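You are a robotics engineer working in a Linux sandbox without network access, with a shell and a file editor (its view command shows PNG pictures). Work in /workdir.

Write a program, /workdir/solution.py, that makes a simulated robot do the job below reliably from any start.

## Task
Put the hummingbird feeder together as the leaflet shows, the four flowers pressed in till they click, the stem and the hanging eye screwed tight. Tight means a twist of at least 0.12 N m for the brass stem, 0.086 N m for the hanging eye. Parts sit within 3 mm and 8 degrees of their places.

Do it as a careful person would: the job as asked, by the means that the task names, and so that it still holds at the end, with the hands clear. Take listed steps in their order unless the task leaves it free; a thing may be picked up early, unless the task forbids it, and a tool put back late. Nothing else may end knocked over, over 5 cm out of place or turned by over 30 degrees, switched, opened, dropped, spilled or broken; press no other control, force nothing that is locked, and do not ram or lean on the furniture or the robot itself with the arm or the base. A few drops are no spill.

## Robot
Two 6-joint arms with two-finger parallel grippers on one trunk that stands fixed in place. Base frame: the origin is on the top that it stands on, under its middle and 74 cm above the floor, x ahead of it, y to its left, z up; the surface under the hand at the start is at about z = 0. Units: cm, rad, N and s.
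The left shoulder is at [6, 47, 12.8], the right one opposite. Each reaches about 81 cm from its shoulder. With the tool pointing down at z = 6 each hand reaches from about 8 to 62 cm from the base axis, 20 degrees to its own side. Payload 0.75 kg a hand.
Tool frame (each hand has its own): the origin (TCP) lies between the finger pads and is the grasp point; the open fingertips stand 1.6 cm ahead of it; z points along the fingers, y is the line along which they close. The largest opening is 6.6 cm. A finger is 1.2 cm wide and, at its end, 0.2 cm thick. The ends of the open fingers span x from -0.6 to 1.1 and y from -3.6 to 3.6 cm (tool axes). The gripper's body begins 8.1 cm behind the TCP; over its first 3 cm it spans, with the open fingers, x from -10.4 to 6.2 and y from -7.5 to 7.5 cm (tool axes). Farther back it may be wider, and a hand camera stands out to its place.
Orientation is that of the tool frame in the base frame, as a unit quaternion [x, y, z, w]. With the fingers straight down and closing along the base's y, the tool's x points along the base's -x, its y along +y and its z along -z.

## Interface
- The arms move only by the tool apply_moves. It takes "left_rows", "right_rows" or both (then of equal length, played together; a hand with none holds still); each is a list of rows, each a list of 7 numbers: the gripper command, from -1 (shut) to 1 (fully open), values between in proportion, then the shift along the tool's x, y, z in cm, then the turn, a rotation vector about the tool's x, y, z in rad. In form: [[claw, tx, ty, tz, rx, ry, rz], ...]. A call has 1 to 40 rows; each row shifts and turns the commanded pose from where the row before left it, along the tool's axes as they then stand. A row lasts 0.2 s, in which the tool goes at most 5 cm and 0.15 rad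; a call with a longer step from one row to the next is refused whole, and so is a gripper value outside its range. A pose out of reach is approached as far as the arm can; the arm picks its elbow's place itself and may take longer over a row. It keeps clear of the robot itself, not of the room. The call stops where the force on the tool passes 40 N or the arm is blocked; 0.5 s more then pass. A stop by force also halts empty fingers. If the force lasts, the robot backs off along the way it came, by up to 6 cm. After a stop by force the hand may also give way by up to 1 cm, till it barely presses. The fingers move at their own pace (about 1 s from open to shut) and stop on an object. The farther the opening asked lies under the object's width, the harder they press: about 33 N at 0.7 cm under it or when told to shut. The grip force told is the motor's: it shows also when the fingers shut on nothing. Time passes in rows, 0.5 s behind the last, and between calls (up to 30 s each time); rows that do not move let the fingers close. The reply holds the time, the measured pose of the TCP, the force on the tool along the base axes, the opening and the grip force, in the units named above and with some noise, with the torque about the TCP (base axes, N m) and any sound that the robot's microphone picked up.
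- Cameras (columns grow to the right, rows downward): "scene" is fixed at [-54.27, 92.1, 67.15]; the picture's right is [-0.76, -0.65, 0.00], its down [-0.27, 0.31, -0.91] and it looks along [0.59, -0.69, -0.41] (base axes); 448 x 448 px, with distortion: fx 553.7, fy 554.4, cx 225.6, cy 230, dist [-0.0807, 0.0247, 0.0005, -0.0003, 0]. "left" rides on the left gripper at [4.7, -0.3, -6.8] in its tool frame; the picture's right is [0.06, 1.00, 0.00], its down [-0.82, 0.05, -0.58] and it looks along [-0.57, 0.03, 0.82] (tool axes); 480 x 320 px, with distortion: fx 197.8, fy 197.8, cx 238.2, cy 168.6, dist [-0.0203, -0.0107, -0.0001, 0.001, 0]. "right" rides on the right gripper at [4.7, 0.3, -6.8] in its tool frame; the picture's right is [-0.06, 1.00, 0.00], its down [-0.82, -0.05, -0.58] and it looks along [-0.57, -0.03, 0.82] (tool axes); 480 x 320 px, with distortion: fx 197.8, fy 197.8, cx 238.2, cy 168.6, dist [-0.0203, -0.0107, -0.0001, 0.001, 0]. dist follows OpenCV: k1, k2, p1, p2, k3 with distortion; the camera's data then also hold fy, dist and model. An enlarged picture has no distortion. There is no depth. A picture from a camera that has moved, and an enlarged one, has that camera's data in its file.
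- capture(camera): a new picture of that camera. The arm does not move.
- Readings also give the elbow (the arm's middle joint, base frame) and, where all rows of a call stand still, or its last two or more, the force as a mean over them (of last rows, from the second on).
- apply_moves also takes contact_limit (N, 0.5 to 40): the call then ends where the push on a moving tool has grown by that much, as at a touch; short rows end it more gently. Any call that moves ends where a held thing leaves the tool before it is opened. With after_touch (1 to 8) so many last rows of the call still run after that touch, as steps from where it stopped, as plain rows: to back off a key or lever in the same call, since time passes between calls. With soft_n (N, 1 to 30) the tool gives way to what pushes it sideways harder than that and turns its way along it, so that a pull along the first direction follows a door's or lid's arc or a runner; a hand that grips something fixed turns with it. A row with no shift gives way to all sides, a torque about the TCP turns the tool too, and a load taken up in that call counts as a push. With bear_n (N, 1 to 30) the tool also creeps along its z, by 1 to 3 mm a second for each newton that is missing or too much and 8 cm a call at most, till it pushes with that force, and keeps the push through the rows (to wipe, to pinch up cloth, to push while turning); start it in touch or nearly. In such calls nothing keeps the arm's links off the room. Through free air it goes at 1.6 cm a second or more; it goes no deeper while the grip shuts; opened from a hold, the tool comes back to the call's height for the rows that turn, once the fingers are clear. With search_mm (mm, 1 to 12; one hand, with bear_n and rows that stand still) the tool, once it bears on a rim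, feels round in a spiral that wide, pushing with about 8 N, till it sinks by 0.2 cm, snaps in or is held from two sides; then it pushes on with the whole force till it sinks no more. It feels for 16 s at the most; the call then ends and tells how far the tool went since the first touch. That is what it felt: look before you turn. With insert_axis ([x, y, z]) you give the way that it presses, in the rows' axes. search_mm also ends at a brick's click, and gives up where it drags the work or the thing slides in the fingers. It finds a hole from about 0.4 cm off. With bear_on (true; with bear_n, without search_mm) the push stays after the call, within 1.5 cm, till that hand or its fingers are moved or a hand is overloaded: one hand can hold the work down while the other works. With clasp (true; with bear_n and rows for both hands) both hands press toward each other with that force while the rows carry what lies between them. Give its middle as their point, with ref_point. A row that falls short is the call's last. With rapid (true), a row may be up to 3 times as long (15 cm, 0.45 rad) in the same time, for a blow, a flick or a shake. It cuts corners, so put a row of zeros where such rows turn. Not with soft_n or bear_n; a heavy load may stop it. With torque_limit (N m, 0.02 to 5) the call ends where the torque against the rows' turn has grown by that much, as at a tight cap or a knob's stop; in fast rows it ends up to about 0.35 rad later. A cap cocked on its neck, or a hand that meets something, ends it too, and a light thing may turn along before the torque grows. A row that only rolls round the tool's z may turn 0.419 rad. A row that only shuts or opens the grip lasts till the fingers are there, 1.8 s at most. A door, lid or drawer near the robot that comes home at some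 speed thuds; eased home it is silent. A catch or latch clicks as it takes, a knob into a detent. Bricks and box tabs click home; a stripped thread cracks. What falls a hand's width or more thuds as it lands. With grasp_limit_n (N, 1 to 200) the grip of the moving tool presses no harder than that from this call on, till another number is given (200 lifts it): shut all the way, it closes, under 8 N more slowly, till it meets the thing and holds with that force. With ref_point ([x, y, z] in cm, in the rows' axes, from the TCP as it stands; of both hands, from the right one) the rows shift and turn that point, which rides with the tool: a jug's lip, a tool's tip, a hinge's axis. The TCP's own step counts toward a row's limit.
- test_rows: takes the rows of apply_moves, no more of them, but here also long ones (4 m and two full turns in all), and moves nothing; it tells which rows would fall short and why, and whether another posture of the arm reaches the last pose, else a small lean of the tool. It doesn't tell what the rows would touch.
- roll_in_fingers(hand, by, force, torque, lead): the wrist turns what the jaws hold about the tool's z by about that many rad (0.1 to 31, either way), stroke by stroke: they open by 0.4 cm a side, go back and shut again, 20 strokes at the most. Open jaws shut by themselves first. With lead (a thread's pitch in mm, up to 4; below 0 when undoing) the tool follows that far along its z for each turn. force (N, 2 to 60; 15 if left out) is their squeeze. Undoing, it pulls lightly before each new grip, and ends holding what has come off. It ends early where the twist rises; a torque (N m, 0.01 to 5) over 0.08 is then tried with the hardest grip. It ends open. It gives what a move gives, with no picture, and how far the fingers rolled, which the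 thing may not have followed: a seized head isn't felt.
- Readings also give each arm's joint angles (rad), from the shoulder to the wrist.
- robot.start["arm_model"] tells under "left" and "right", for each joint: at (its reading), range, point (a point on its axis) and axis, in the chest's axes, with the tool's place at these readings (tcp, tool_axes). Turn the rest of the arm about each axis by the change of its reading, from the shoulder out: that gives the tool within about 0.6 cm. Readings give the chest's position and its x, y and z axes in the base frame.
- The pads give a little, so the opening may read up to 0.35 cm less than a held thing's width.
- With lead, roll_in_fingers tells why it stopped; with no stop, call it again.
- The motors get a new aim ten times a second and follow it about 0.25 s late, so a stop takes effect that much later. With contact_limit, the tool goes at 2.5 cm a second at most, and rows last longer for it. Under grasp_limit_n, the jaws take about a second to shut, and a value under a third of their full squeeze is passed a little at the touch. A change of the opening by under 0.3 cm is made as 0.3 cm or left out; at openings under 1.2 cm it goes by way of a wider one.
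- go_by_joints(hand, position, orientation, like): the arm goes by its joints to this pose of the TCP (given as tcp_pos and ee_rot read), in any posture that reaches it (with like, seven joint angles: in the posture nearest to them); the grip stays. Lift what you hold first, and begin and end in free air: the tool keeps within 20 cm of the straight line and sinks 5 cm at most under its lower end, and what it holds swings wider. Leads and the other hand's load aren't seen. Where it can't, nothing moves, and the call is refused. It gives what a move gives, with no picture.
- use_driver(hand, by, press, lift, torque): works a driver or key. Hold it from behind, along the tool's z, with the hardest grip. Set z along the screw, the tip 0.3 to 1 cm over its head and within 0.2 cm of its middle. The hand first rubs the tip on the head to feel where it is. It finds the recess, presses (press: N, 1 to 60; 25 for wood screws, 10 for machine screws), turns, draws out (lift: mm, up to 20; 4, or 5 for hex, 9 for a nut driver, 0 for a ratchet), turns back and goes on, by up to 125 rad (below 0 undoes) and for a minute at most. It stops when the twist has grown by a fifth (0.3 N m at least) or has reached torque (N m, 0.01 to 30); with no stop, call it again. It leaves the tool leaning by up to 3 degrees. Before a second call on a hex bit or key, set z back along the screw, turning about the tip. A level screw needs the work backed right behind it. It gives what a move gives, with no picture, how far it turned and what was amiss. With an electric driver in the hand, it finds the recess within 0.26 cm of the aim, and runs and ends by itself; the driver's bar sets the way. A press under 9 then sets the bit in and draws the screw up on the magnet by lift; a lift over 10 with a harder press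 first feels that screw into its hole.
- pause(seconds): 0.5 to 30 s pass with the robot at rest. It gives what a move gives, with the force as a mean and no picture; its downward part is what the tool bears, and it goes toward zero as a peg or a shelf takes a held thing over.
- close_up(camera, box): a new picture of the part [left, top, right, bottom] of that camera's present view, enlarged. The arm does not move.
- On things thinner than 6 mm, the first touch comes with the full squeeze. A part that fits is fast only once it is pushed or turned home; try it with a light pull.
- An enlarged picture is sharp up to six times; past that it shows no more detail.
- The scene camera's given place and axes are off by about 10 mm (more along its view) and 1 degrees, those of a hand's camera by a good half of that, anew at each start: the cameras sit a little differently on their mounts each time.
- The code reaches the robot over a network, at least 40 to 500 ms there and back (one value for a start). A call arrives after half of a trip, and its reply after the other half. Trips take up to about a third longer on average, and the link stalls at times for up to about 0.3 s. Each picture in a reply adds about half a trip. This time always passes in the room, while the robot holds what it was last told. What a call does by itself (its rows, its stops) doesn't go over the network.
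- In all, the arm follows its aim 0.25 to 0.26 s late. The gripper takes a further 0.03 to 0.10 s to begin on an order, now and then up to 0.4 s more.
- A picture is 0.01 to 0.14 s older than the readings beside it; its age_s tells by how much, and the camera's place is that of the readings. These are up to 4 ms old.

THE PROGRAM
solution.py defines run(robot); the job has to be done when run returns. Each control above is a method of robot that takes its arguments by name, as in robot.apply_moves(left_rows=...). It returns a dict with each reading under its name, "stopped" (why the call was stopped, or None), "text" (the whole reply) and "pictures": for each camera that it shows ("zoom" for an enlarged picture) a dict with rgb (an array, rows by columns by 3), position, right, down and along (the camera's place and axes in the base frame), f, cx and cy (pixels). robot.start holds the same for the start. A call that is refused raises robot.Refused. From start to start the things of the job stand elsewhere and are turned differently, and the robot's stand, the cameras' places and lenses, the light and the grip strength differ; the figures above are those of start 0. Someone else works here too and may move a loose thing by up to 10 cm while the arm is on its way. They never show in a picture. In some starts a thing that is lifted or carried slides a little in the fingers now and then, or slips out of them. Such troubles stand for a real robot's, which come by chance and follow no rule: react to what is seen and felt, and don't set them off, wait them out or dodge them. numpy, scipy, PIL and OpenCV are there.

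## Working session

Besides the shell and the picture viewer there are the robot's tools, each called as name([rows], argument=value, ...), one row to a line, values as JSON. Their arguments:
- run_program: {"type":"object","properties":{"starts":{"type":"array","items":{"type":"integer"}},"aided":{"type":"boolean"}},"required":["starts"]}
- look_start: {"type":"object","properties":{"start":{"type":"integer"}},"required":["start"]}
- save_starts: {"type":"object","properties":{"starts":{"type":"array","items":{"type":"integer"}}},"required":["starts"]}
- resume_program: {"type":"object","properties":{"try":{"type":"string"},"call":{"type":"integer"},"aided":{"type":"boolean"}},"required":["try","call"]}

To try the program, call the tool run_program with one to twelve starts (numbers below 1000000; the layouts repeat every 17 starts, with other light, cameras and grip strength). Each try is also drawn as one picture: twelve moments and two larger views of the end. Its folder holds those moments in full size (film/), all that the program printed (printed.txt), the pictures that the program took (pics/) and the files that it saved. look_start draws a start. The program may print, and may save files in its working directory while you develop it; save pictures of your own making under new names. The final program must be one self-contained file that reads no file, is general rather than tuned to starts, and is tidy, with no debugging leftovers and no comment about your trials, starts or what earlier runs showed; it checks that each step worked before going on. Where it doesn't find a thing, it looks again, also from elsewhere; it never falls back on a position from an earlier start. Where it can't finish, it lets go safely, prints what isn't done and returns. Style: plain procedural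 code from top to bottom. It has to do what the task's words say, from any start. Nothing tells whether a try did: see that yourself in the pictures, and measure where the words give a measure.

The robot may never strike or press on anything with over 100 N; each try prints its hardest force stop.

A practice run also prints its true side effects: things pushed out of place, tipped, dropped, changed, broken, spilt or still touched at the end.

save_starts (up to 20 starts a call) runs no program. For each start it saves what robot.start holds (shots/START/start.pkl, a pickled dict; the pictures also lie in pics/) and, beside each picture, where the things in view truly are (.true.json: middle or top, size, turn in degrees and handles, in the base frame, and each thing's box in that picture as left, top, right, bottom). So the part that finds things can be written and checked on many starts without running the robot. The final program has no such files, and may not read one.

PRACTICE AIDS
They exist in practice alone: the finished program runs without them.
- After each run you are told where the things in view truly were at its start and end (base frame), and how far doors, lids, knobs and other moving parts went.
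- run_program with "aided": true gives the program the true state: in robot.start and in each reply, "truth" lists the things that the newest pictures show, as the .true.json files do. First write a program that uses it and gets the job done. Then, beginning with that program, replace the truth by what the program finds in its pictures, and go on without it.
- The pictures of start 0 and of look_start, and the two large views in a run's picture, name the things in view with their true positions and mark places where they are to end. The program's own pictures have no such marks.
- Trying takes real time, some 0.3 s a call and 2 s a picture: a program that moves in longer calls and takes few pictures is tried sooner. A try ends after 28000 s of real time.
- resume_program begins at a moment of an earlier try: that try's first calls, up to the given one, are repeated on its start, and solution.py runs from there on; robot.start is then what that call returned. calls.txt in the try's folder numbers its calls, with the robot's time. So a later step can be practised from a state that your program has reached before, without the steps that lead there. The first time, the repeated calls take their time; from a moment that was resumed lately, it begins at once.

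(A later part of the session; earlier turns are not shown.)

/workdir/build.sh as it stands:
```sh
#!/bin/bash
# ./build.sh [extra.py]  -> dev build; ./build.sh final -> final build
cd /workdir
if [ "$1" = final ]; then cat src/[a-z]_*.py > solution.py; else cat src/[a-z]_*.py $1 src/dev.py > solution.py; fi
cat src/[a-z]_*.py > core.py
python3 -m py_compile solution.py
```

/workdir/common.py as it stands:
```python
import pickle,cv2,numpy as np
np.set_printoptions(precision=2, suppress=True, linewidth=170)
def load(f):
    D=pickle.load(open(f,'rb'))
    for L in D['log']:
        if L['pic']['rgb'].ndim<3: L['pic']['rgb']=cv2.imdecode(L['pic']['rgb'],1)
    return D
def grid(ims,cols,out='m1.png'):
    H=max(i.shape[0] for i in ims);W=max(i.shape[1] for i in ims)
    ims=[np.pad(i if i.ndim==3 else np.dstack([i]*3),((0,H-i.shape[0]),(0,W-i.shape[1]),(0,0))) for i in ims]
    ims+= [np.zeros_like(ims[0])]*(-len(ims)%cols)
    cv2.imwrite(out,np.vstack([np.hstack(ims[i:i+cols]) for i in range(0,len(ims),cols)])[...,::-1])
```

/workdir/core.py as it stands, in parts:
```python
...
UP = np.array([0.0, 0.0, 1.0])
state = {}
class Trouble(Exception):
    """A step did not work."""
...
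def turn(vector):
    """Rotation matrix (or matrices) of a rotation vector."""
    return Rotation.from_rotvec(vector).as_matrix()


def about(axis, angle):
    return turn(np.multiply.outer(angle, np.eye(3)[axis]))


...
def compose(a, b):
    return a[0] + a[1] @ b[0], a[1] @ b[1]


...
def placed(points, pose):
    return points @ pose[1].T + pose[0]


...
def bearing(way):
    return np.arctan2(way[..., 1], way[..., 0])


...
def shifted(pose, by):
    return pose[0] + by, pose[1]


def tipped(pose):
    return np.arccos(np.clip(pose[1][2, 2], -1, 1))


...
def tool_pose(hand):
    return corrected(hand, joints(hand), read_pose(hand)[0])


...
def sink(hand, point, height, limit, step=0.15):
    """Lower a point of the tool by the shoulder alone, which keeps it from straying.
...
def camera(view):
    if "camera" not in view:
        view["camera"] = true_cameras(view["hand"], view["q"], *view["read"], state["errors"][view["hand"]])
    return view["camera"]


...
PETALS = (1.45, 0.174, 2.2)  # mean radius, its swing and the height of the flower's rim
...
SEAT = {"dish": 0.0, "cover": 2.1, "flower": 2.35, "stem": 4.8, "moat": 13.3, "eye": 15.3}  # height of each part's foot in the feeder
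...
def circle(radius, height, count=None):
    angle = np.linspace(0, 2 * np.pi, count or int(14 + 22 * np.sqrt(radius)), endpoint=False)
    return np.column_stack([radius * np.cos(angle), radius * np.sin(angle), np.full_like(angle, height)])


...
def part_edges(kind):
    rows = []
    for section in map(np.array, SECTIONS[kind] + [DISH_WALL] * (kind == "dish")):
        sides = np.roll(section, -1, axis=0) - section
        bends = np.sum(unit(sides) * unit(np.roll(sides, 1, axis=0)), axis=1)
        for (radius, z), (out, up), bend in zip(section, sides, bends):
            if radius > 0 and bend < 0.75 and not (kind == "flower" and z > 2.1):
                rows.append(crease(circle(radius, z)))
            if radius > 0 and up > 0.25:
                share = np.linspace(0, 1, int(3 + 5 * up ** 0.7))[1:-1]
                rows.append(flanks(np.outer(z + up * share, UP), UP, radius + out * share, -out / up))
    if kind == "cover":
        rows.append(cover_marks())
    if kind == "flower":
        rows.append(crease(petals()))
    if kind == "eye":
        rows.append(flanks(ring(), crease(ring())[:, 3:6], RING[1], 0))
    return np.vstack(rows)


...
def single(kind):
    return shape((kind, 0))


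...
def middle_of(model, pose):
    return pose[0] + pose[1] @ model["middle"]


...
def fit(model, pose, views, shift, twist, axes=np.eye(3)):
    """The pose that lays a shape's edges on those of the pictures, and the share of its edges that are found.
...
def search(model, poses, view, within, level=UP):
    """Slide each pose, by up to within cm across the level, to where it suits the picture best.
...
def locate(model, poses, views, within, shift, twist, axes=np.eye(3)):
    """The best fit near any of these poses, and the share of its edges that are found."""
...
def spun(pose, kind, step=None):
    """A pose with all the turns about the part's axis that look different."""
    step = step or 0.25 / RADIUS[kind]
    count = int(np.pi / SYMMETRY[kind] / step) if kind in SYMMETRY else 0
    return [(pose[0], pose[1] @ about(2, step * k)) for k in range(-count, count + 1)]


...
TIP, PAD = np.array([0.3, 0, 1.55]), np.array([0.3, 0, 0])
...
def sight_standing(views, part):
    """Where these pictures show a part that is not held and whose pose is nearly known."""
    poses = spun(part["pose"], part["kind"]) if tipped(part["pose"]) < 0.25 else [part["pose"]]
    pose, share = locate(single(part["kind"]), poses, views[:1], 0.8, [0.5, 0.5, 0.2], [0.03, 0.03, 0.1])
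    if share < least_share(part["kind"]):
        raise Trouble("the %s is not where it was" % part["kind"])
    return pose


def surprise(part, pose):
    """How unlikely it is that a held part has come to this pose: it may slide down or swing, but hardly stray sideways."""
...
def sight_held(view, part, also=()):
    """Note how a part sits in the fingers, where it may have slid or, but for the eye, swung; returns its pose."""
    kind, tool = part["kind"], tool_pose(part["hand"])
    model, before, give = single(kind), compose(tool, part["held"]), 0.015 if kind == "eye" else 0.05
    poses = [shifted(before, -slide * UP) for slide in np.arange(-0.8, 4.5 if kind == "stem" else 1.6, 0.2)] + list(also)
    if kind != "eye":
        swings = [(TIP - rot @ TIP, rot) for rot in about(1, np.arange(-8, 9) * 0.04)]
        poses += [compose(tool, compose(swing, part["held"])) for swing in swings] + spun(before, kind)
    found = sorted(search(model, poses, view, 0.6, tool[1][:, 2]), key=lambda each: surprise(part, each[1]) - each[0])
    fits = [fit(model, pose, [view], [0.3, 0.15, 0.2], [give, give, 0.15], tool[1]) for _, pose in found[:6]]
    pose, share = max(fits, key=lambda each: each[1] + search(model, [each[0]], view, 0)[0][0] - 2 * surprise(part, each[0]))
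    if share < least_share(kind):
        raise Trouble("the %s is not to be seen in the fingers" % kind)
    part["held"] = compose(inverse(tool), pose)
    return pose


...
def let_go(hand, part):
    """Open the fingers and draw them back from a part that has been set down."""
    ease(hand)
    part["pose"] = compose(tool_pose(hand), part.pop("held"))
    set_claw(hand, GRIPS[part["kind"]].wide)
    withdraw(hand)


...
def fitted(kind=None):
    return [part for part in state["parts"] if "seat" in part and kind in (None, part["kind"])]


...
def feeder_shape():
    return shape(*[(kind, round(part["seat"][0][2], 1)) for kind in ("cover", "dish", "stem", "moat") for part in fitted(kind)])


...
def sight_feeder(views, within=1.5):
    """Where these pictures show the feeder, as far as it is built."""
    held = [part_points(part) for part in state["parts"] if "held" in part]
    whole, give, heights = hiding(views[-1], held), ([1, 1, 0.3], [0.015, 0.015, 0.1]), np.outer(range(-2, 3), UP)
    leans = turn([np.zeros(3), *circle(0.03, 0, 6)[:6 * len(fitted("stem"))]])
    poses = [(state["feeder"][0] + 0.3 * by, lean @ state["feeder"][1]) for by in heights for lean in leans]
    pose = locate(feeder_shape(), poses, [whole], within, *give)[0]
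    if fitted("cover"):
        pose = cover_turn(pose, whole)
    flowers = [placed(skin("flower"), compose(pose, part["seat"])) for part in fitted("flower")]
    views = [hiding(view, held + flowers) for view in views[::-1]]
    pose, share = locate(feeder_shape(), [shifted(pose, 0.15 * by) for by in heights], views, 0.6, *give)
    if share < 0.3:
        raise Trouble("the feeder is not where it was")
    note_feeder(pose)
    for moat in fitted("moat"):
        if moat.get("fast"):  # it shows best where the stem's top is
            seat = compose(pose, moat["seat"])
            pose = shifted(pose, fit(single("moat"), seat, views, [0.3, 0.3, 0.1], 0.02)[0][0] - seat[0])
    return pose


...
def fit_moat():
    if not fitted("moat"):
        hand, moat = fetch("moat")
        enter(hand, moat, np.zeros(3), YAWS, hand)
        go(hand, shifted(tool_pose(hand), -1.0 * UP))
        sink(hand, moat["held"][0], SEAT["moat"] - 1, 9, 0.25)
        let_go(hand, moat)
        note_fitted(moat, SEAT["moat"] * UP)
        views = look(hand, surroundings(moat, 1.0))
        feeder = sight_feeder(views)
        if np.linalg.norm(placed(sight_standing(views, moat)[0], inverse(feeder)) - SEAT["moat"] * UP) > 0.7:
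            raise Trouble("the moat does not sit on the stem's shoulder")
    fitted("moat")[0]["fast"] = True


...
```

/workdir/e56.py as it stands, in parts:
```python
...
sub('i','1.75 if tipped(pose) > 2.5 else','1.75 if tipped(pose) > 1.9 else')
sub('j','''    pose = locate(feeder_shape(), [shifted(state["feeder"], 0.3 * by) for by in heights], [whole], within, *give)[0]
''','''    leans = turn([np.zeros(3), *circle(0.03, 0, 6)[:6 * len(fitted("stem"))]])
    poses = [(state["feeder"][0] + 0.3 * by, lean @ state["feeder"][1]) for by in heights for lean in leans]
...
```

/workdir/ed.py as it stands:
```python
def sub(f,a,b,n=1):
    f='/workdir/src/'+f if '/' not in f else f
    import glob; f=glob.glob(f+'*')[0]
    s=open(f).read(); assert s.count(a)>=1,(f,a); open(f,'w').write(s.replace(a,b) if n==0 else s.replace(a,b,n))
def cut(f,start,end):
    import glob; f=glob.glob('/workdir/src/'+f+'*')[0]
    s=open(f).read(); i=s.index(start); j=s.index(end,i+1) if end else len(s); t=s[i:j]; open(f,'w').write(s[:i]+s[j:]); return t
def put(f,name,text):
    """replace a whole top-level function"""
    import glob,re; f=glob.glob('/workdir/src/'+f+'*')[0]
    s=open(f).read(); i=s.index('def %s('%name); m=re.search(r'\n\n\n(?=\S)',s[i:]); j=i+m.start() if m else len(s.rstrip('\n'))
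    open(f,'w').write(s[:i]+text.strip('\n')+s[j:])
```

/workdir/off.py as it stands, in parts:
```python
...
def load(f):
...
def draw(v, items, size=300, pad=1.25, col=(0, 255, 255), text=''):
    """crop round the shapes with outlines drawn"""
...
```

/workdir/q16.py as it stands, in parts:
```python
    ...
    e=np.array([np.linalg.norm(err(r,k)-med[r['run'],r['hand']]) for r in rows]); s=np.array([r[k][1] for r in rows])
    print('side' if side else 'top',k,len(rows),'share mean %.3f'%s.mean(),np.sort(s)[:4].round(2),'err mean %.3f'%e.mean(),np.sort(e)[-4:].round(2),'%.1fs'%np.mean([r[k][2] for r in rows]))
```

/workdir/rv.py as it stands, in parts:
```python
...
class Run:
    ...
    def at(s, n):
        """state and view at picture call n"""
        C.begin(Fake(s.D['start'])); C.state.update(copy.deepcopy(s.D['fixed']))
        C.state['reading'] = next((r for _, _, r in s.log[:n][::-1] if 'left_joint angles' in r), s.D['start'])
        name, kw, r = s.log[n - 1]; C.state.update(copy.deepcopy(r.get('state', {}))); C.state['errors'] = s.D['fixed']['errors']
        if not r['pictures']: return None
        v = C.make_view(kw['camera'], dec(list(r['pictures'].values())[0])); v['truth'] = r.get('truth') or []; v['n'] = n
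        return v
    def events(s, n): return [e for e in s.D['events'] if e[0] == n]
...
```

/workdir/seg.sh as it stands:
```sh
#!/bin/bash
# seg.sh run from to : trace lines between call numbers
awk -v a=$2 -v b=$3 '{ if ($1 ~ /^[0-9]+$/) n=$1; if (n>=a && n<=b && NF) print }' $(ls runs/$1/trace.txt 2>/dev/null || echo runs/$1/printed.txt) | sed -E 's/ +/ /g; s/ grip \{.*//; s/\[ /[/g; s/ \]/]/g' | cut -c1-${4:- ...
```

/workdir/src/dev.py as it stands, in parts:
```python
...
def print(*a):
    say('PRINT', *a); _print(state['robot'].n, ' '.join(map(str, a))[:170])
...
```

```bash
cd /workdir && export OMP_NUM_THREADS=1 OPENBLAS_NUM_THREADS=1 && cat > q30.py <<'E'
"""collect the moat aim pictures into one pickle"""
from rv import *
out = []
for f in sorted(glob.glob('runs/0[4-6]*_start*/log.pkl')):
    name = f.split('/')[1]
    if name[:3] not in ('046', '054', '055', '056', '062', '069'): continue
    R = Run(name)
    for n, nm, r, kind in R.D['events']:
        if nm == 'aim' and kind == 'moat':
            v = R.at(n)
            ev = {e[1]: e[2] for e in R.events(n)}
            T = {k: [t for t in v['truth'] if k in t['name']] for k in ('moat', 'stem', 'cover')}
            st = {k: x for k, x in C.state.items() if k != 'robot'}
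            v['rgb'] = v['rgb'].astype(np.float16)
            out.append(dict(name=name, n=n, v=v, ev=ev, T=T, state=copy.deepcopy(st)))
pickle.dump(out, open('moat_aims.pkl', 'wb')); print(len(out))
E
python3 q30.py && cat > q31.py <<'E'
from rv import *
A = pickle.load(open('moat_aims.pkl', 'rb'))
rows = []
for a in A:
    C.state.clear(); C.state.update(a['state']); v = a['v']; v['rgb'] = np.float32(v['rgb'])
    T = a['T']; ref = (T['stem'] or T['cover'])
    if not ref or not T['moat']: print(a['name'], 'no truth'); continue
    top = np.append(ref[0]['centre'][:2], 16.2); cam = C.camera(v)
    seen, feeder = a['ev']['sight_held'], a['ev']['sight_feeder']
    merr = C.middle_of(C.single('moat'), seen) - T['moat'][0]['centre']
    e = C.placed(16.2 * C.UP, feeder) - top - merr
    B = C.about(2, C.bearing(cam[1][:, 2]))
    off = (top - cam[0]) @ B
    rows.append((np.hypot(*e[:2]), a['name'], a['n'], e @ B, off, feeder[1][:2, 2] @ B[:2, :2] * 100))
for r in sorted(rows, key=lambda r: r[0]): print('%.2f' % r[0], *r[1:])
E
python3 q31.py | cut -c1-120
```

```text
62
0.01 054_start26 759 [-0.01  0.01  0.02] [ -0.53  -0.97 -12.13] [ 0.04 -0.82]
0.01 062_start46 793 [ 0.01 -0.   -0.09] [  2.13  -1.21 -10.95] [ 0.88 -0.81]
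0.02 062_start53 982 [-0.01 -0.01 -0.03] [ 2.98 -0.47 -9.96] [ 0.51 -0.37]
0.02 056_start47 651 [-0.01 -0.02  0.06] [  0.22  -1.39 -12.07] [-0.39  0.25]
0.02 055_start32 869 [ 0.02  0.   -0.06] [  0.23   0.15 -12.42] [-0.85  0.56]
0.02 055_start41 705 [-0.01 -0.02  0.12] [  1.68   0.06 -13.1 ] [1.32 0.27]
0.02 046_start9 764 [0.02 0.01 0.08] [ -0.96  -1.08 -12.35] [-0.29 -0.59]
0.03 055_start29 781 [ 0.01 -0.02 -0.03] [  1.63  -0.31 -11.4 ] [ 0.27 -0.34]
0.03 056_start38 842 [-0.02  0.01  0.05] [  2.53   0.11 -10.15] [0.47 0.42]
0.03 069_start63 952 [-0.   -0.03  0.19] [  2.19  -0.71 -10.82] [0.32 0.04]
0.03 069_start64 687 [-0.   -0.03  0.06] [  0.59  -0.83 -11.47] [0.39 0.58]
0.03 054_start25 810 [-0.03  0.01 -0.03] [  1.84  -0.04 -11.43] [1.06 0.37]
0.03 062_start60 978 [-0.03 -0.    0.07] [ -3.08   0.01 -12.77] [-0.72  0.47]
0.03 056_start49 954 [-0.03 -0.02  0.16] [  0.23  -0.94 -13.14] [-1.03 -0.21]
0.03 055_start31 960 [ 0.03 -0.   -0.02] [ -0.32  -0.17 -11.84] [-0.16 -0.01]
0.03 056_start50 811 [-0.01 -0.03  0.19] [  1.58   0.07 -11.22] [ 0.93 -0.23]
0.04 054_start28 758 [0.01 0.03 0.05] [  1.94   0.94 -11.66] [0.85 0.02]
0.04 056_start61 887 [-0.03 -0.02  0.11] [  0.07   0.13 -12.63] [ 0.84 -0.08]
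0.04 069_start66 879 [ 0.02 -0.03  0.1 ] [ -0.13   0.26 -13.57] [-0.9   0.08]
0.04 055_start35 670 [-0.04  0.    0.07] [  0.7    0.48 -11.58] [0.45 0.35]
0.04 054_start17 894 [ 0.04  0.   -0.07] [  2.38   0.51 -11.51] [-0.21 -0.56]
0.04 046_start12 798 [-0.04 -0.01 -0.05] [  2.32  -0.09 -11.46] [-0.12 -0.67]
0.04 062_start54 661 [ 0.01  0.04 -0.  ] [  1.74   0.25 -13.04] [ 1.02 -0.48]
0.04 062_start52 760 [-0.04  0.    0.  ] [  2.7   -0.34 -11.63] [-0.67 -0.21]
0.04 054_start23 907 [-0.04  0.02  0.07] [  1.66  -0.24 -11.52] [-0.75 -0.66]
0.05 054_start18 690 [-0.04  0.02 -0.01] [  0.03   0.14 -11.97] [ 0.45 -0.16]
0.05 054_start19 972 [ 0.05 -0.01  0.17] [  3.96  -0.58 -11.31] [ 0.79 -0.08]
0.05 046_start13 640 [-0.04 -0.02  0.04] [  0.12  -1.3  -11.69] [-0.08  0.49]
0.05 046_start8 886 [ 0.05 -0.02  0.02] [  1.42   0.54 -11.44] [0.56 0.29]
0.05 062_start56 671 [-0.02 -0.05  0.01] [ -0.96   0.12 -12.32] [0.34 0.2 ]
0.05 055_start43 822 [-0.04 -0.03  0.03] [ -0.4    0.01 -11.76] [-0.25 -0.21]
0.06 069_start74 748 [-0.04 -0.04  0.08] [  0.97   0.19 -11.02] [0.6  0.65]
0.06 056_start45 763 [ 0.05 -0.02  0.04] [  1.52   0.83 -11.15] [1.03 0.09]
0.06 056_start40 746 [-0.05  0.03  0.01] [  1.67  -1.38 -12.2 ] [-0.78  0.4 ]
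0.06 062_start62 732 [-0.01 -0.06  0.09] [  0.9    1.07 -11.77] [ 0.75 -0.35]
0.07 055_start44 786 [-0.06 -0.02 -0.04] [  1.13   0.9  -12.82] [ 0.64 -0.33]
0.07 069_start65 968 [-0.04 -0.05  0.11] [ -1.05  -0.61 -12.39] [0.3 1. ]
0.07 054_start22 691 [ 0.02 -0.07  0.09] [ -0.39   0.92 -12.2 ] [0.17 0.15]
0.07 069_start67 783 [ 0.02 -0.07  0.07] [  1.58   0.4  -11.77] [0.36 0.03]
0.07 046_start4 757 [-0.04  0.06  0.04] [  0.84  -0.92 -10.95] [ 0.47 -0.78]
0.08 046_start6 684 [0.08 0.   0.02] [  1.89  -0.53 -10.05] [-0.25  0.07]
0.08 069_start71 681 [ 0.   -0.08 -0.06] [  1.17  -0.3  -11.52] [ 1.61 -0.54]
0.08 069_start69 958 [-0.04 -0.07  0.03] [  2.27   0.15 -11.96] [-0.46  0.1 ]
0.08 062_start57 806 [ 0.08 -0.03 -0.02] [  2.26  -0.32 -10.4 ] [-0.02 -1.3 ]
0.08 054_start24 811 [-0.03 -0.08 -0.05] [  0.95   0.49 -10.92] [-0.26 -0.94]
0.09 056_start30 850 [-0.01  0.09 -0.04] [  0.88  -1.53 -11.57] [-0.58  0.54]
0.09 056_start37 709 [-0.09  0.   -0.03] [  1.59  -0.18 -12.14] [ 0.34 -0.9 ]
0.09 062_start58 903 [-0.09  0.03  0.1 ] [  0.08   0.63 -11.64] [1.02 0.75]
0.10 069_start72 795 [-0.1  -0.01  0.17] [  1.58  -0.37 -12.09] [ 0.45 -0.96]
0.10 055_start42 686 [-0.09 -0.03 -0.02] [  0.12   0.24 -13.09] [0.88 0.1 ]
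0.10 055_start33 754 [-0.  -0.1  0.2] [  0.66  -0.93 -11.01] [ 0.34 -0.44]
0.10 054_start21 808 [-0.1  -0.03  0.17] [ -0.41  -0.3  -10.41] [ 0.43 -1.  ]
0.11 054_start20 675 [-0.1  -0.05 -0.01] [  1.19   0.31 -11.45] [ 1.01 -0.68]
0.12 056_start48 911 [-0.09 -0.08 -0.07] [ -0.63  -0.76 -10.62] [-0.94 -0.58]
0.12 069_start68 931 [0.1  0.06 0.  ] [  0.74   0.3  -11.39] [ 0.79 -0.25]
0.12 046_start5 676 [-0.06 -0.1   0.06] [  0.21   0.71 -12.33] [0.06 0.2 ]
0.12 055_start34 1074 [0.06 0.11 0.  ] [  0.5    1.21 -10.57] [ 1.09 -0.44]
0.13 055_start36 785 [ 0.08 -0.1   0.01] [ -0.53   0.41 -13.26] [-0.1  -0.11]
0.14 069_start70 970 [-0.04 -0.13 -0.04] [ -0.5   -0.59 -12.6 ] [-0.29 -1.42]
0.18 056_start39 903 [-0.17  0.06  0.08] [ -0.05   0.4  -10.71] [-0.68  0.33]
0.48 069_start73 708 [ 0.43 -0.2  -0.01] [ -1.07   0.11 -11.95] [4.21 0.06]
0.48 069_start73 689 [ 0.43  0.22 -0.14] [ -0.45   0.66 -11.5 ] [3.46 2.22]
```

```bash
cd /workdir && export OMP_NUM_THREADS=1 OPENBLAS_NUM_THREADS=1 && cat > q32.py <<'E'
from rv import *
import inspect
A = pickle.load(open('moat_aims.pkl', 'rb'))
src = inspect.getsource(C.sight_feeder)
for label, a_, b_ in [('as is', '', ''), ('0.012', 'circle(0.03, 0, 6)', 'circle(0.012, 0, 6)'), ('none', '[:6 * len(fitted("stem"))]', '[:0]')]:
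    exec(src.replace(a_, b_) if a_ else src, C.__dict__)
    E = []
    for a in A:
        C.state.clear(); C.state.update(copy.deepcopy(a['state'])); v = a['v']; v['rgb'] = np.float32(v['rgb'])
        T = a['T']; ref = (T['stem'] or T['cover'])
        top = np.append(ref[0]['centre'][:2], 16.2)
        seen = a['ev']['sight_held']; feeder = C.sight_feeder([v])
        merr = C.middle_of(C.single('moat'), seen) - T['moat'][0]['centre']
        e = C.placed(16.2 * C.UP, feeder) - top - merr
        E.append((np.hypot(*e[:2]), a['name'], a['n']))
    E.sort(); print(label, 'mean %.3f' % np.mean([e[0] for e in E]), ['%.2f %s' % e[:2] for e in E[-5:]], flush=True)
E
python3 q32.py
```

```text
as is mean 0.118 ['0.44 055_start42', '0.45 046_start13', '0.51 069_start65', '0.53 055_start31', '0.61 069_start70']
0.012 mean 0.073 ['0.14 069_start71', '0.15 055_start43', '0.16 069_start73', '0.16 055_start32', '0.22 056_start39']
none mean 0.061 ['0.12 062_start46', '0.12 055_start36', '0.13 054_start20', '0.13 069_start73', '0.15 056_start39']
```

```bash
cd /workdir && export OMP_NUM_THREADS=1 OPENBLAS_NUM_THREADS=1 && cat > q33.py <<'E'
from rv import *
import inspect
src = inspect.getsource(C.sight_feeder)
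V = {}
for label, a_, b_ in [('as is', '', ''), ('none', '[:6 * len(fitted("stem"))]', '[:0]')]:
    exec(src.replace(a_, b_) if a_ else src, C.__dict__); V[label] = C.sight_feeder
E = {k: [] for k in V}; F = {k: [] for k in V}
for f in sorted(glob.glob('runs/0[56]*_start*/log.pkl')):
    name = f.split('/')[1]
    if name[:3] not in ('056', '062', '069'): continue
    R = Run(name)
    for n, nm, r, kind in R.D['events']:
        if nm != 'sight_feeder': continue
        try: v = R.at(n)
        except Exception: continue
        if v is None or not C.fitted('stem'): continue
        ev = {e[1]: e for e in R.events(n)}
        T = {k: [t for t in v['truth'] if k in t['name']] for k in ('eye', 'stem', 'cover')}
        if 'aim' in ev and ev['aim'][3] == 'moat' or not T['cover']: continue
        for k, fn in V.items():
            v = R.at(n)
            try: feeder = fn([v])
            except C.Trouble: F[k].append((9, name, n)); continue
            if 'aim' in ev and T['eye']:
                top = np.append(T['cover'][0]['centre'][:2], 16.2)
                e = C.placed(16.2 * C.UP, feeder) - top - (C.middle_of(C.single('eye'), ev['sight_held'][2]) - T['eye'][0]['centre'])
                E[k].append((np.hypot(*e[:2]), name, n))
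            else:
                F[k].append((np.hypot(*(C.placed(3.45 * C.UP, feeder) - T['cover'][0]['centre'])[:2]), name, n))
for X in (E, F):
    for k, e in X.items(): e.sort(); print(k, len(e), 'mean %.3f' % np.mean([x[0] for x in e]), ['%.2f %s %d' % x for x in e[-5:]])
E
time python3 q33.py
```

```text
as is 36 mean 0.133 ['0.19 056_start49 1078', '0.19 069_start65 1038', '0.25 069_start66 994', '0.27 062_start46 918', '0.49 062_start58 1110']
none 36 mean 0.128 ['0.19 056_start49 1078', '0.19 069_start65 1038', '0.25 069_start66 994', '0.27 062_start46 918', '0.40 069_start68 1051']
as is 168 mean 0.350 ['0.97 069_start64 728', '0.97 056_start30 882', '1.02 069_start64 633', '1.05 056_start47 596', '1.19 056_start30 786']
none 168 mean 0.350 ['0.97 056_start30 882', '1.02 056_start47 596', '1.02 069_start64 633', '1.03 069_start64 610', '1.03 056_start30 786']
real	5m34.497s
user	5m30.397s
sys	0m2.478s
```

```bash
cd /workdir && for f in runs/0{54,55,56,62,69}_start*/trace.txt; do awk -v n=$(basename $(dirname $f)) '/enter moat/{m=1} /fit_screw|free_hands/{m=0} m&&/sink: False/{g=$6} END{printf "%s ", g}' $f; done | tr ' ' '\n' | sort -n | tr '\n' ' '; echo; cat src/h_room.py | sed -n 60,154p
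```

```text
        0.12 0.24 0.27 0.28 0.35 0.37 0.47 0.50 0.51 0.52 0.56 0.57 0.63 0.67 0.69 0.71 0.71 0.73 0.76 0.77 0.77 0.78 0.78 0.80 0.81 0.81 0.81 0.82 0.82 0.83 0.83 0.84 0.84 0.85 0.86 0.88 0.88 0.88 0.90 0.90 0.92 0.92 0.93 0.96 1.05 1.07 1.08 1.11 1.11 1.13 1.80 2.42 
    q = np.nan_to_num(q)
    room = np.maximum(np.minimum(q - JOINT_LOW, JOINT_HIGH - q), 1e-3)
    cost = ((0.12 / room) ** 2).sum(axis=-1) + (0.4 / np.maximum(q[..., 2] - UPPER_ARM_BEND, 1e-3)) ** 2
    return np.where((cost < 12) & (abs(forward(hand, q)[2][..., 1]) < ELBOW_ROOM), cost, np.inf)


def effort(hand, pos, rot, width, around):
    """The cost of each of these tool poses, by strain and by lack of room; infinite where there is none.
    After a setback the costs are stirred, so that what has failed is not tried in just the same way again."""
    q = joints_for(hand, pos, rot)
    cost = strain(hand, q) + min(state["setbacks"], 2) * np.random.default_rng(state["setbacks"]).random(len(q))
    able = np.isfinite(cost)
    if able.any():
        points, need = arm_points(hand, q[able], width)
        tight = need / gaps(around, points)
        free = (tight.max(axis=1) < state["tightest"]) & (points[..., 2] > 0.6 * need).all(axis=1)
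        cost[able] += np.where(free, 2 * tight.max(axis=1) ** 2 + 0.03 * (tight ** 4).sum(axis=1), np.inf)
    return cost


def cheapest(hand, pos, rot, width, extra=0.0, skip=None):
    cost = effort(hand, pos, rot, width, obstacles(hand, skip)) + extra
    if not np.isfinite(cost.min()):
        raise Trouble("the %s hand finds no room" % hand)
    return pos[cost.argmin()], rot[cost.argmin()]


def lifted(hand, pose, by):
    """A pose that much higher, leaning in or out as far as the arm needs to get there with ease."""
    pos, leans = pose[0] + max(by, 0) * UP, np.arange(-10, 11) * 0.08 * (by > 0)
    rots = turn(np.outer(leans, heading(joints_for(hand, *pose)[0] + np.pi / 2))) @ pose[1]
    return pos, rots[np.argmin(strain(hand, joints_for(hand, pos, rots)) + 10 * abs(leans) + (leans != 0))]


def load_of(hand):
    return next((part for part in state["parts"] if "held" in part and part["hand"] == hand), None)


def travel(hand, goal):
    """Go up, across and down to a pose; with a load, no higher than it takes to clear everything."""
    start, around, ways = tool_pose(hand), obstacles(hand), []
    for detour in (False, True):
        for height in range(3, 34, 3):
            ends = [lifted(hand, pose, height - pose[0][2]) for pose in (start, goal)]
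            stops = [joints_for(hand, *pose) for pose in ends]
            if detour:
                stops.insert(1, joints_for(hand, *survey_pose(hand, 28, 20, height, -0.8, 0, 0)))
            if np.isnan(stops).any():
                continue
            route = np.vstack([sweep(hand, a, b) for a, b in zip(stops, stops[1:])])
            points, need = arm_points(hand, route, opening(hand), load_of(hand))
            room = min((np.minimum(gaps(around, points), points[..., 2]) - need).min(), 1.5)
            up_and_down = np.linspace([joints(hand), joints_for(hand, *goal)], [stops[0], stops[-1]], 14)[1:]
            points, need = arm_points(hand, up_and_down.reshape(-1, 6), opening(hand), load_of(hand))
            room = min(room, (gaps_to_arm(around[1], points) - need).min())
            if abs(forward(hand, route)[2][:, 1]).max() < ELBOW_ROOM + 1:
                ways.append((room - 0.01 * abs(height - (0 if load_of(hand) else 14)) - 0.3 * detour, ends, route))
    room, ends, route = max(ways, key=lambda way: way[0], default=(-9, None, None))
    if room < -1:
        raise Trouble("the %s arm finds no way" % hand)
    if ends[0][0][2] > start[0][2] + 0.5:
        go(hand, ends[0])
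    follow(hand, route)
    if ends[1][0][2] > goal[0][2] + 0.5:
        go(hand, goal)


def park_pose(hand):
    return survey_pose(hand, 33, 38, 25, 0, 0, 0)


def park(hand):
    if np.linalg.norm(tool_pose(hand)[0] - park_pose(hand)[0]) > 5:
        travel(hand, park_pose(hand))


def land(hand, goal, point, clear, limit=11, step=0.6, below=0.0):
    """From clear cm above, bring a point of the tool down on its goal; False if it meets something first."""
    go(hand, raised(hand, goal, clear))
    settle(hand, goal, point)
    return sink(hand, point, placed(point, goal)[2] - below, limit, step)


def ease(hand):
    """Take the push off what the hand rests on."""
    for _ in range(3):
        if push(hand) > 6:
            bear(hand, 2)


def press(hand, force):
    """Build up a downward push of about this many N on what the hand rests on."""
    for _ in range(9):
        if push(hand) < force - 1.5:
            bear(hand, force)
```

```bash
cd /workdir && ./seg.sh 069_start69 400 470 200 | cut -c1-170 | head -40; python3 rv.py 069_start69 -c 414 419 
```

```text
 401 790 sight_standing: 0.80 flower [21.93 -21.96 1.16] t50 | true t52 err [0.13 0.04 0.26]
 410 801 sink: True gap -0.03 R tip [21.8 -22.11 1.22] push 2.9 w 3.85
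 414 803 sight_held: 0.56 flower [22.1 -21.32 3.28] t50 | true t55 err [0.1 -0.32 0.18] held [-0.04 -0.03 2.8] ax [0.11 0.]
 414 803 take: R tip [21.83 -21.3 3.26] push -3.5 w 2.76 True skew -0.11 foot [-0.04 -0.03 2.8]
 414 803 enter flower
 420 814 sight_held: 0.49 flower [19.73 2.64 6.46] t3 | true t20 err [-0.17 -0.26 0.26] held [-0.11 -0.03 2.79] ax [0.16 0.]
 420 814 sight_feeder: 0.66 cover [20. 0.21 3.61] t1 | true t0 err [0.2 -0.19 0.11] lean [0. -0.01]
 420 814 aim: move [2.32 0.02 -1.95] true z -1.30
 432 830 sink: False gap 0.27 R tip [18.93 5.09 4.64] push 11.0 w 2.73
 436 833 sight_held: 0.54 flower [19.71 3.08 6.93] t2 | true t21 err [-0.19 -0.32 0.23] held [-0.1 -0.08 2.76] ax [0.15 -0.02]
 436 833 sight_feeder: 0.71 cover [20.04 0.21 3.6] t1 | true t0 err [0.14 -0.19 0.1] lean [0.01 -0.01]
 436 833 aim: move [1.8 0.09 -2.44] true z -1.70
 452 853 sink: False gap 0.39 R tip [19.16 5.29 4.7] push 15.8 w 2.73
 456 855 sight_held: 0.55 flower [19.62 2.68 6.56] t1 | true t19 err [-0.08 -0.22 0.26] held [-0.1 0.01 2.74] ax [0.15 -0.03]
 456 855 sight_feeder: 0.70 cover [20.08 0.24 3.62] t1 | true t0 err [0.18 -0.16 0.12] lean [0.01 -0.01]
 456 855 aim: move [2.2 -0.16 -2.04] true z -1.40Traceback (most recent call last):
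  File "/workdir/rv.py", line 35, in <module>
    ims.append(draw(v, it[:1], 400, text=a) if crop else full(v, it, 1.5, R.name + ' ' + a))
               ~~~~^^^^^^^^^^^^^^^^^^^^^^^^
  File "/workdir/off.py", line 28, in draw
    P = [C.outline(m, p, v)[2] for m, p in items]; A = np.vstack(P)
                                                       ~~~~~~~~~^^^
    return _nx.concatenate(arrs, 0, dtype=dtype, casting=casting)
           ~~~~~~~~~~~~~~~^^^^^^^^^^^^^^^^^^^^^^^^^^^^^^^^^^^^^^^
ValueError: need at least one array to concatenate
```

```bash
cd /workdir && grep -l "sink: False gap 1.80" runs/0{54,55,56,62,69}_start*/trace.txt | while read f; do echo $f; grep -A12 "enter moat" $f | cut -c1-150; done; python3 rv.py 069_start69 -c 414 420 436 456
```

```text
runs/062_start53/trace.txt
 977  1709   enter moat
 982  1718    sight_held: 0.74 moat [19.16  1.52 19.76] t1 | true t1 err [-0.24  0.12 -0.04]  held [ 0.35 -0.04  2.05] ax [-0.15  0.  ]
 982  1718    sight_feeder: 0.75 cover [19.84 -0.87  3.39] t0 | true t0 err [-0.26  0.13 -0.01] lean [0.   0.01]
 982  1718    aim: move [ 2.43  0.05 -2.63] true [ 2.5   0.02 -2.6 ]
1009  1748    sink: False gap 0.10 R tip [19.96 -0.47 15.59] push 13.7 w 5.12
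1011  1751   sink: False gap 1.80 R tip [19.9  -0.46 14.6 ] push 14.8 w 4.96
1016  1754   sight_feeder: 0.57 cover [19.98 -0.69  3.35] t0 | true t0 err [-0.22  0.11 -0.15] lean [0.01 0.01]
1016  1754   sight_standing: 0.80 moat [20.05 -0.64 14.2 ] t0 | true t0 err [-0.25  0.16 -0.1 ]
1016  1754  fit_screw =====
1016  1754   take eye
1022  1769    identify: right 1.45 eye [ 34.37 -30.98   0.74] t103 | true t104 err [-0.03  0.02  0.04]  grip {'cost': 21.81, 'yaw': 5.39, 'tilt': -0.5
1025  1774    sight_standing: 0.71 eye [ 34.37 -30.99   0.73] t103 | true t104 err [-0.03  0.01  0.03]
1032  1783    sink: True gap 0.00 R tip [ 34.93 -31.64   0.55] push 4.3 w 2.81
```

View /workdir/m1.png

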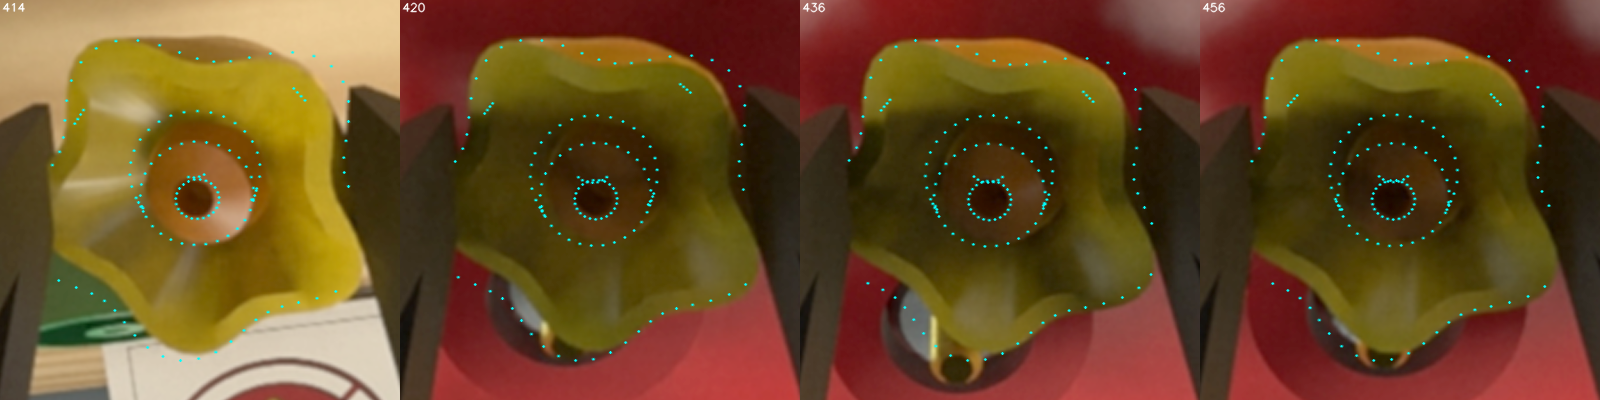

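```bash
cd /workdir && export OMP_NUM_THREADS=1 OPENBLAS_NUM_THREADS=1 && cp -r src src_old_069b && python3 - <<'E'
from ed import *
sub('j', '''    leans = turn([np.zeros(3), *circle(0.03, 0, 6)[:6 * len(fitted("stem"))]])
    poses = [(state["feeder"][0] + 0.3 * by, lean @ state["feeder"][1]) for by in heights for lean in leans]
    pose = locate(feeder_shape(), poses, [whole], within, *give)[0]
''', '''    pose = locate(feeder_shape(), [shifted(state["feeder"], 0.3 * by) for by in heights], [whole], within, *give)[0]
''')
sub('j', '''        sink(hand, moat["held"][0], SEAT["moat"] - 1, 9, 0.25)
        let_go(hand, moat)
''', '''        sink(hand, moat["held"][0], SEAT["moat"] - 1, 9, 0.25)
        if placed(moat["held"][0], tool_pose(hand))[2] > SEAT["moat"] + 1.1:
            raise Trouble("the moat does not go down the stem")
        let_go(hand, moat)
''')
E
./build.sh && cat > q34.py <<'E'
from rv import *
import inspect
src = inspect.getsource(C.sight_held)
V = {'as is': C.sight_held}
new = src.replace("    found = sorted(", """    if kind == "flower":
        swings = [(TIP - rot @ TIP, rot) for rot in about(0, np.array([-0.34, -0.17, 0.17, 0.34]))]
        poses += [pose for swing in swings for pose in spun(compose(tool, compose(swing, part["held"])), kind)]
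    found = sorted(""")
exec(new, C.__dict__); V['wide'] = C.sight_held
E = {k: [] for k in V}
import time
for f in sorted(glob.glob('runs/069_start*/log.pkl')):
    name = f.split('/')[1]; R = Run(name)
    for n, nm, r, kind in R.D['events']:
        if nm != 'sight_held' or kind != 'flower': continue
        row = []
        for k, fn in V.items():
            v = R.at(n)
            if v is None: break
            part = [p for p in C.state['parts'] if 'held' in p][0]
            T = sorted([t for t in v['truth'] if 'flower' in t['name']], key=lambda t: np.linalg.norm(t['centre'] - r[0]))[0]
            t0 = time.time()
            try: p = fn(v, part)
            except C.Trouble: continue
            sh = C.fit(C.single('flower'), p, [v], 0.01, 0.001)[1]
            E[k].append((abs(np.degrees(C.tipped(p)) - T['tilt']), np.linalg.norm(C.middle_of(C.single('flower'), p) - T['centre']), sh, time.time() - t0, name, n, p))
for k, e in E.items():
    print(k, len(e), np.mean([x[:4] for x in e], axis=0), np.percentile([x[2] for x in e], [2, 5, 10, 50]))
for a, b in zip(*E.values()):
    d = np.linalg.norm(a[6][1][:, 2] - b[6][1][:, 2])
    if d > 0.06 or a[0] > 6: print(a[4], a[5], 'tilt err %.0f -> %.0f share %.2f -> %.2f diff %.2f' % (a[0], b[0], a[2], b[2], d))
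E
time python3 q34.py
```

```text
as is 122 [2.21 0.39 0.74 0.35] [0.52 0.56 0.62 0.76]
wide 122 [2.22 0.39 0.74 0.47] [0.52 0.56 0.62 0.76]
069_start65 73 tilt err 7 -> 7 share 0.58 -> 0.58 diff 0.00
069_start69 420 tilt err 17 -> 17 share 0.50 -> 0.50 diff 0.00
069_start69 436 tilt err 18 -> 18 share 0.54 -> 0.54 diff 0.00
069_start69 456 tilt err 18 -> 18 share 0.56 -> 0.56 diff 0.00
069_start69 479 tilt err 16 -> 16 share 0.58 -> 0.58 diff 0.00
069_start69 497 tilt err 15 -> 15 share 0.55 -> 0.55 diff 0.00
069_start69 511 tilt err 14 -> 14 share 0.54 -> 0.54 diff 0.00
069_start69 529 tilt err 12 -> 12 share 0.47 -> 0.47 diff 0.00
069_start70 533 tilt err 8 -> 8 share 0.67 -> 0.67 diff 0.00
069_start70 540 tilt err 13 -> 13 share 0.64 -> 0.64 diff 0.00
069_start70 559 tilt err 12 -> 12 share 0.69 -> 0.69 diff 0.00
069_start70 579 tilt err 10 -> 10 share 0.70 -> 0.70 diff 0.00
069_start70 600 tilt err 9 -> 9 share 0.74 -> 0.74 diff 0.00
069_start70 621 tilt err 7 -> 7 share 0.78 -> 0.78 diff 0.00
real	1m44.604s
user	1m43.930s
sys	0m0.368s
```

```bash
cd /workdir && export OMP_NUM_THREADS=1 OPENBLAS_NUM_THREADS=1 && cat > q35.py <<'E'
from rv import *
ims = []
for name, n in (('069_start69', 420), ('069_start69', 436), ('069_start70', 540), ('069_start70', 559)):
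    R = Run(name); v = R.at(n); part = [p for p in C.state['parts'] if 'held' in p][0]
    r = [e for e in R.events(n) if e[1] == 'sight_held'][0][2]
    T = sorted([t for t in v['truth'] if 'flower' in t['name']], key=lambda t: np.linalg.norm(t['centre'] - r[0]))[0]
    tool = C.tool_pose(part['hand']); m = C.single('flower'); out = []
    mid = C.middle_of(m, r) + 0.8 * r[1][:, 2]
    for a in np.arange(-2, 3) * 0.2:
        for b in np.arange(-2, 3) * 0.2:
            S = C.turn(tool[1] @ [a, b, 0])
            for p in C.spun((mid + S @ (r[0] - mid), S @ r[1]), 'flower')[2:5]:
                p = C.search(m, [p], v, 0.4, tool[1][:, 2])[0][1]
                q, sh = C.fit(m, p, [v], [0.3, 0.15, 0.2], [0.08, 0.08, 0.15], tool[1])
                out.append((sh, C.search(m, [q], v, 0)[0][0], a, b, q))
    out.sort(key=lambda o: -o[0])
    print(name, n, 'true', T['tilt'], 'was', C.search(m, [r], v, 0)[0][0].round(2), (tool[1].T @ r[1])[:2, 2])
    for o in out[:4]: print('  %.2f %.2f from %.1f %.1f tilt %.0f' % (*o[:4], np.degrees(C.tipped(o[4]))), (tool[1].T @ o[4][1])[:2, 2], 'surprise %.2f' % C.surprise(part, o[4]))
    ims += [draw(v, [(m, r)], 400), draw(v, [(m, out[0][4])], 400)]
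grid(ims, 4)
E
python3 q35.py
```

```text
069_start69 420 true 20 was 0.5 [0.16 0.  ]
  0.70 0.57 from -0.4 0.0 tilt 22 [ 0.09 -0.37] surprise 0.41
  0.68 0.54 from -0.4 0.0 tilt 22 [ 0.12 -0.37] surprise 0.41
  0.65 0.57 from -0.4 0.2 tilt 23 [ 0.04 -0.38] surprise 0.48
  0.65 0.62 from -0.2 0.2 tilt 17 [ 0.04 -0.28] surprise 0.35
069_start69 436 true 21 was 0.55 [ 0.15 -0.02]
  0.75 0.56 from -0.4 0.0 tilt 22 [ 0.1  -0.36] surprise 0.28
  0.74 0.60 from -0.4 0.0 tilt 23 [ 0.09 -0.37] surprise 0.31
  0.72 0.61 from -0.2 0.2 tilt 20 [ 0.06 -0.31] surprise 0.26
  0.71 0.55 from -0.2 -0.2 tilt 17 [ 0.26 -0.26] surprise 0.32
069_start70 540 true 17 was 0.59 [ 0.35 -0.03]
  0.78 0.61 from -0.2 0.0 tilt 14 [ 0.42 -0.2 ] surprise 0.21
  0.76 0.60 from -0.2 0.0 tilt 15 [ 0.4  -0.22] surprise 0.22
  0.76 0.57 from -0.2 -0.2 tilt 18 [ 0.48 -0.21] surprise 0.28
  0.75 0.58 from -0.2 -0.2 tilt 19 [ 0.47 -0.24] surprise 0.29
069_start70 559 true 14 was 0.6 [ 0.36 -0.05]
  0.79 0.59 from -0.2 0.0 tilt 12 [ 0.41 -0.22] surprise 0.20
  0.78 0.62 from -0.2 -0.2 tilt 12 [ 0.46 -0.2 ] surprise 0.20
  0.78 0.60 from -0.2 0.0 tilt 13 [ 0.39 -0.24] surprise 0.22
  0.77 0.59 from -0.2 -0.2 tilt 12 [ 0.48 -0.18] surprise 0.21
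```

View /workdir/m1.png

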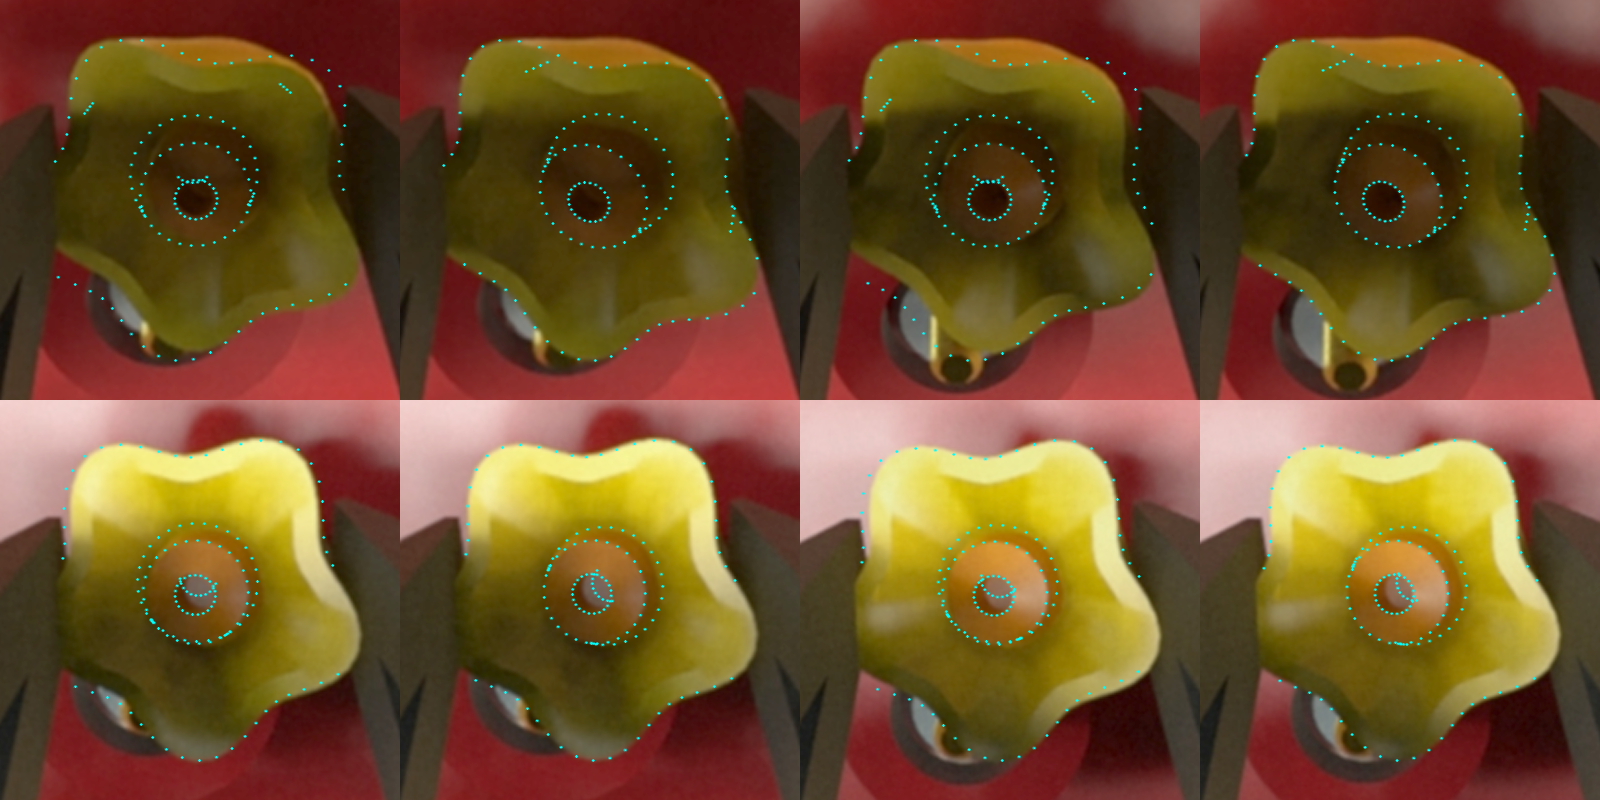

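```bash
cd /workdir && export OMP_NUM_THREADS=1 OPENBLAS_NUM_THREADS=1 && cat > q34.py <<'E'
from rv import *
import inspect
src = inspect.getsource(C.sight_held)
V = {'as is': C.sight_held}
new = src.replace("    if share < least_share", """    if kind == "flower":
        rim, rots = placed(PETALS[2] * UP, pose), turn(np.outer([-0.35, -0.18, 0.18, 0.35], tool[1][:, 0]))
        found = search(model, [(rim + rot @ (pose[0] - rim), rot @ pose[1]) for rot in rots], view, 0.4, tool[1][:, 2])
        fits = [fit(model, each, [view], [0.3, 0.15, 0.2], [give, give, 0.15], tool[1]) for _, each in found]
        pose, share = max(fits + [(pose, share + 0.06)], key=lambda each: each[1])
    if share < least_share""")
exec(new, C.__dict__); V['wide'] = C.sight_held
E = {k: [] for k in V}
import time
for f in sorted(glob.glob('runs/%s_start*/log.pkl' % sys.argv[1])):
    name = f.split('/')[1]; R = Run(name)
    for n, nm, r, kind in R.D['events']:
        if nm != 'sight_held' or kind != 'flower': continue
        row = []
        for k, fn in V.items():
            v = R.at(n)
            if v is None: break
            part = [p for p in C.state['parts'] if 'held' in p][0]
            T = sorted([t for t in v['truth'] if 'flower' in t['name']], key=lambda t: np.linalg.norm(t['centre'] - r[0]))[0]
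            t0 = time.time()
            try: p = fn(v, part)
            except C.Trouble: p = r
            sh = C.fit(C.single('flower'), p, [v], 0.01, 0.001)[1]
            E[k].append((abs(np.degrees(C.tipped(p)) - T['tilt']), np.linalg.norm(C.middle_of(C.single('flower'), p) - T['centre']), sh, time.time() - t0, name, n, p, T['tilt']))
for k, e in E.items():
    print(k, len(e), np.mean([x[:4] for x in e], axis=0), np.percentile([x[2] for x in e], [2, 5, 10, 50]))
for a, b in zip(*E.values()):
    d = np.linalg.norm(a[6][1][:, 2] - b[6][1][:, 2])
    if d > 0.06 or a[0] > 6: print(a[4], a[5], 'true %d tilt err %.0f -> %.0f share %.2f -> %.2f diff %.2f' % (a[7], a[0], b[0], a[2], b[2], d))
E
(python3 q34.py 069 > o1.txt &  python3 q34.py 062 > o2.txt; wait); cat o1.txt o2.txt
```

```text
as is 122 [2.21 0.39 0.74 0.37] [0.52 0.56 0.62 0.76]
wide 122 [1.1  0.38 0.75 0.48] [0.57 0.63 0.7  0.76]
069_start65 73 true 87 tilt err 7 -> 7 share 0.58 -> 0.58 diff 0.00
069_start69 414 true 55 tilt err 4 -> 1 share 0.57 -> 0.82 diff 0.34
069_start69 420 true 20 tilt err 17 -> 0 share 0.50 -> 0.70 diff 0.36
069_start69 436 true 21 tilt err 18 -> 1 share 0.54 -> 0.75 diff 0.35
069_start69 456 true 19 tilt err 18 -> 1 share 0.56 -> 0.75 diff 0.33
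069_start69 479 true 19 tilt err 16 -> 2 share 0.58 -> 0.71 diff 0.33
069_start69 497 true 18 tilt err 15 -> 2 share 0.55 -> 0.73 diff 0.33
069_start69 511 true 16 tilt err 14 -> 2 share 0.54 -> 0.71 diff 0.22
069_start69 529 true 16 tilt err 12 -> 2 share 0.47 -> 0.56 diff 0.20
069_start70 533 true 54 tilt err 8 -> 8 share 0.67 -> 0.67 diff 0.00
069_start70 540 true 17 tilt err 13 -> 2 share 0.64 -> 0.72 diff 0.22
069_start70 559 true 14 tilt err 12 -> 1 share 0.69 -> 0.76 diff 0.20
069_start70 579 true 12 tilt err 10 -> 0 share 0.70 -> 0.76 diff 0.18
069_start70 600 true 11 tilt err 9 -> 9 share 0.74 -> 0.74 diff 0.00
069_start70 621 true 10 tilt err 7 -> 7 share 0.78 -> 0.78 diff 0.00Traceback (most recent call last):
  File "/workdir/q34.py", line 23, in <module>
    T = sorted([t for t in v['truth'] if 'flower' in t['name']], key=lambda t: np.linalg.norm(t['centre'] - r[0]))[0]
        ~~~~~~~~~~~~~~~~~~~~~~~~~~~~~~~~~~~~~~~~~~~~~~~~~~~~~~~~~~~~~~~~~~~~~~~~~~~~~~~~~~~~~~~~~~~~~~~~~~~~~~~~~~^^^
IndexError: list index out of range
```

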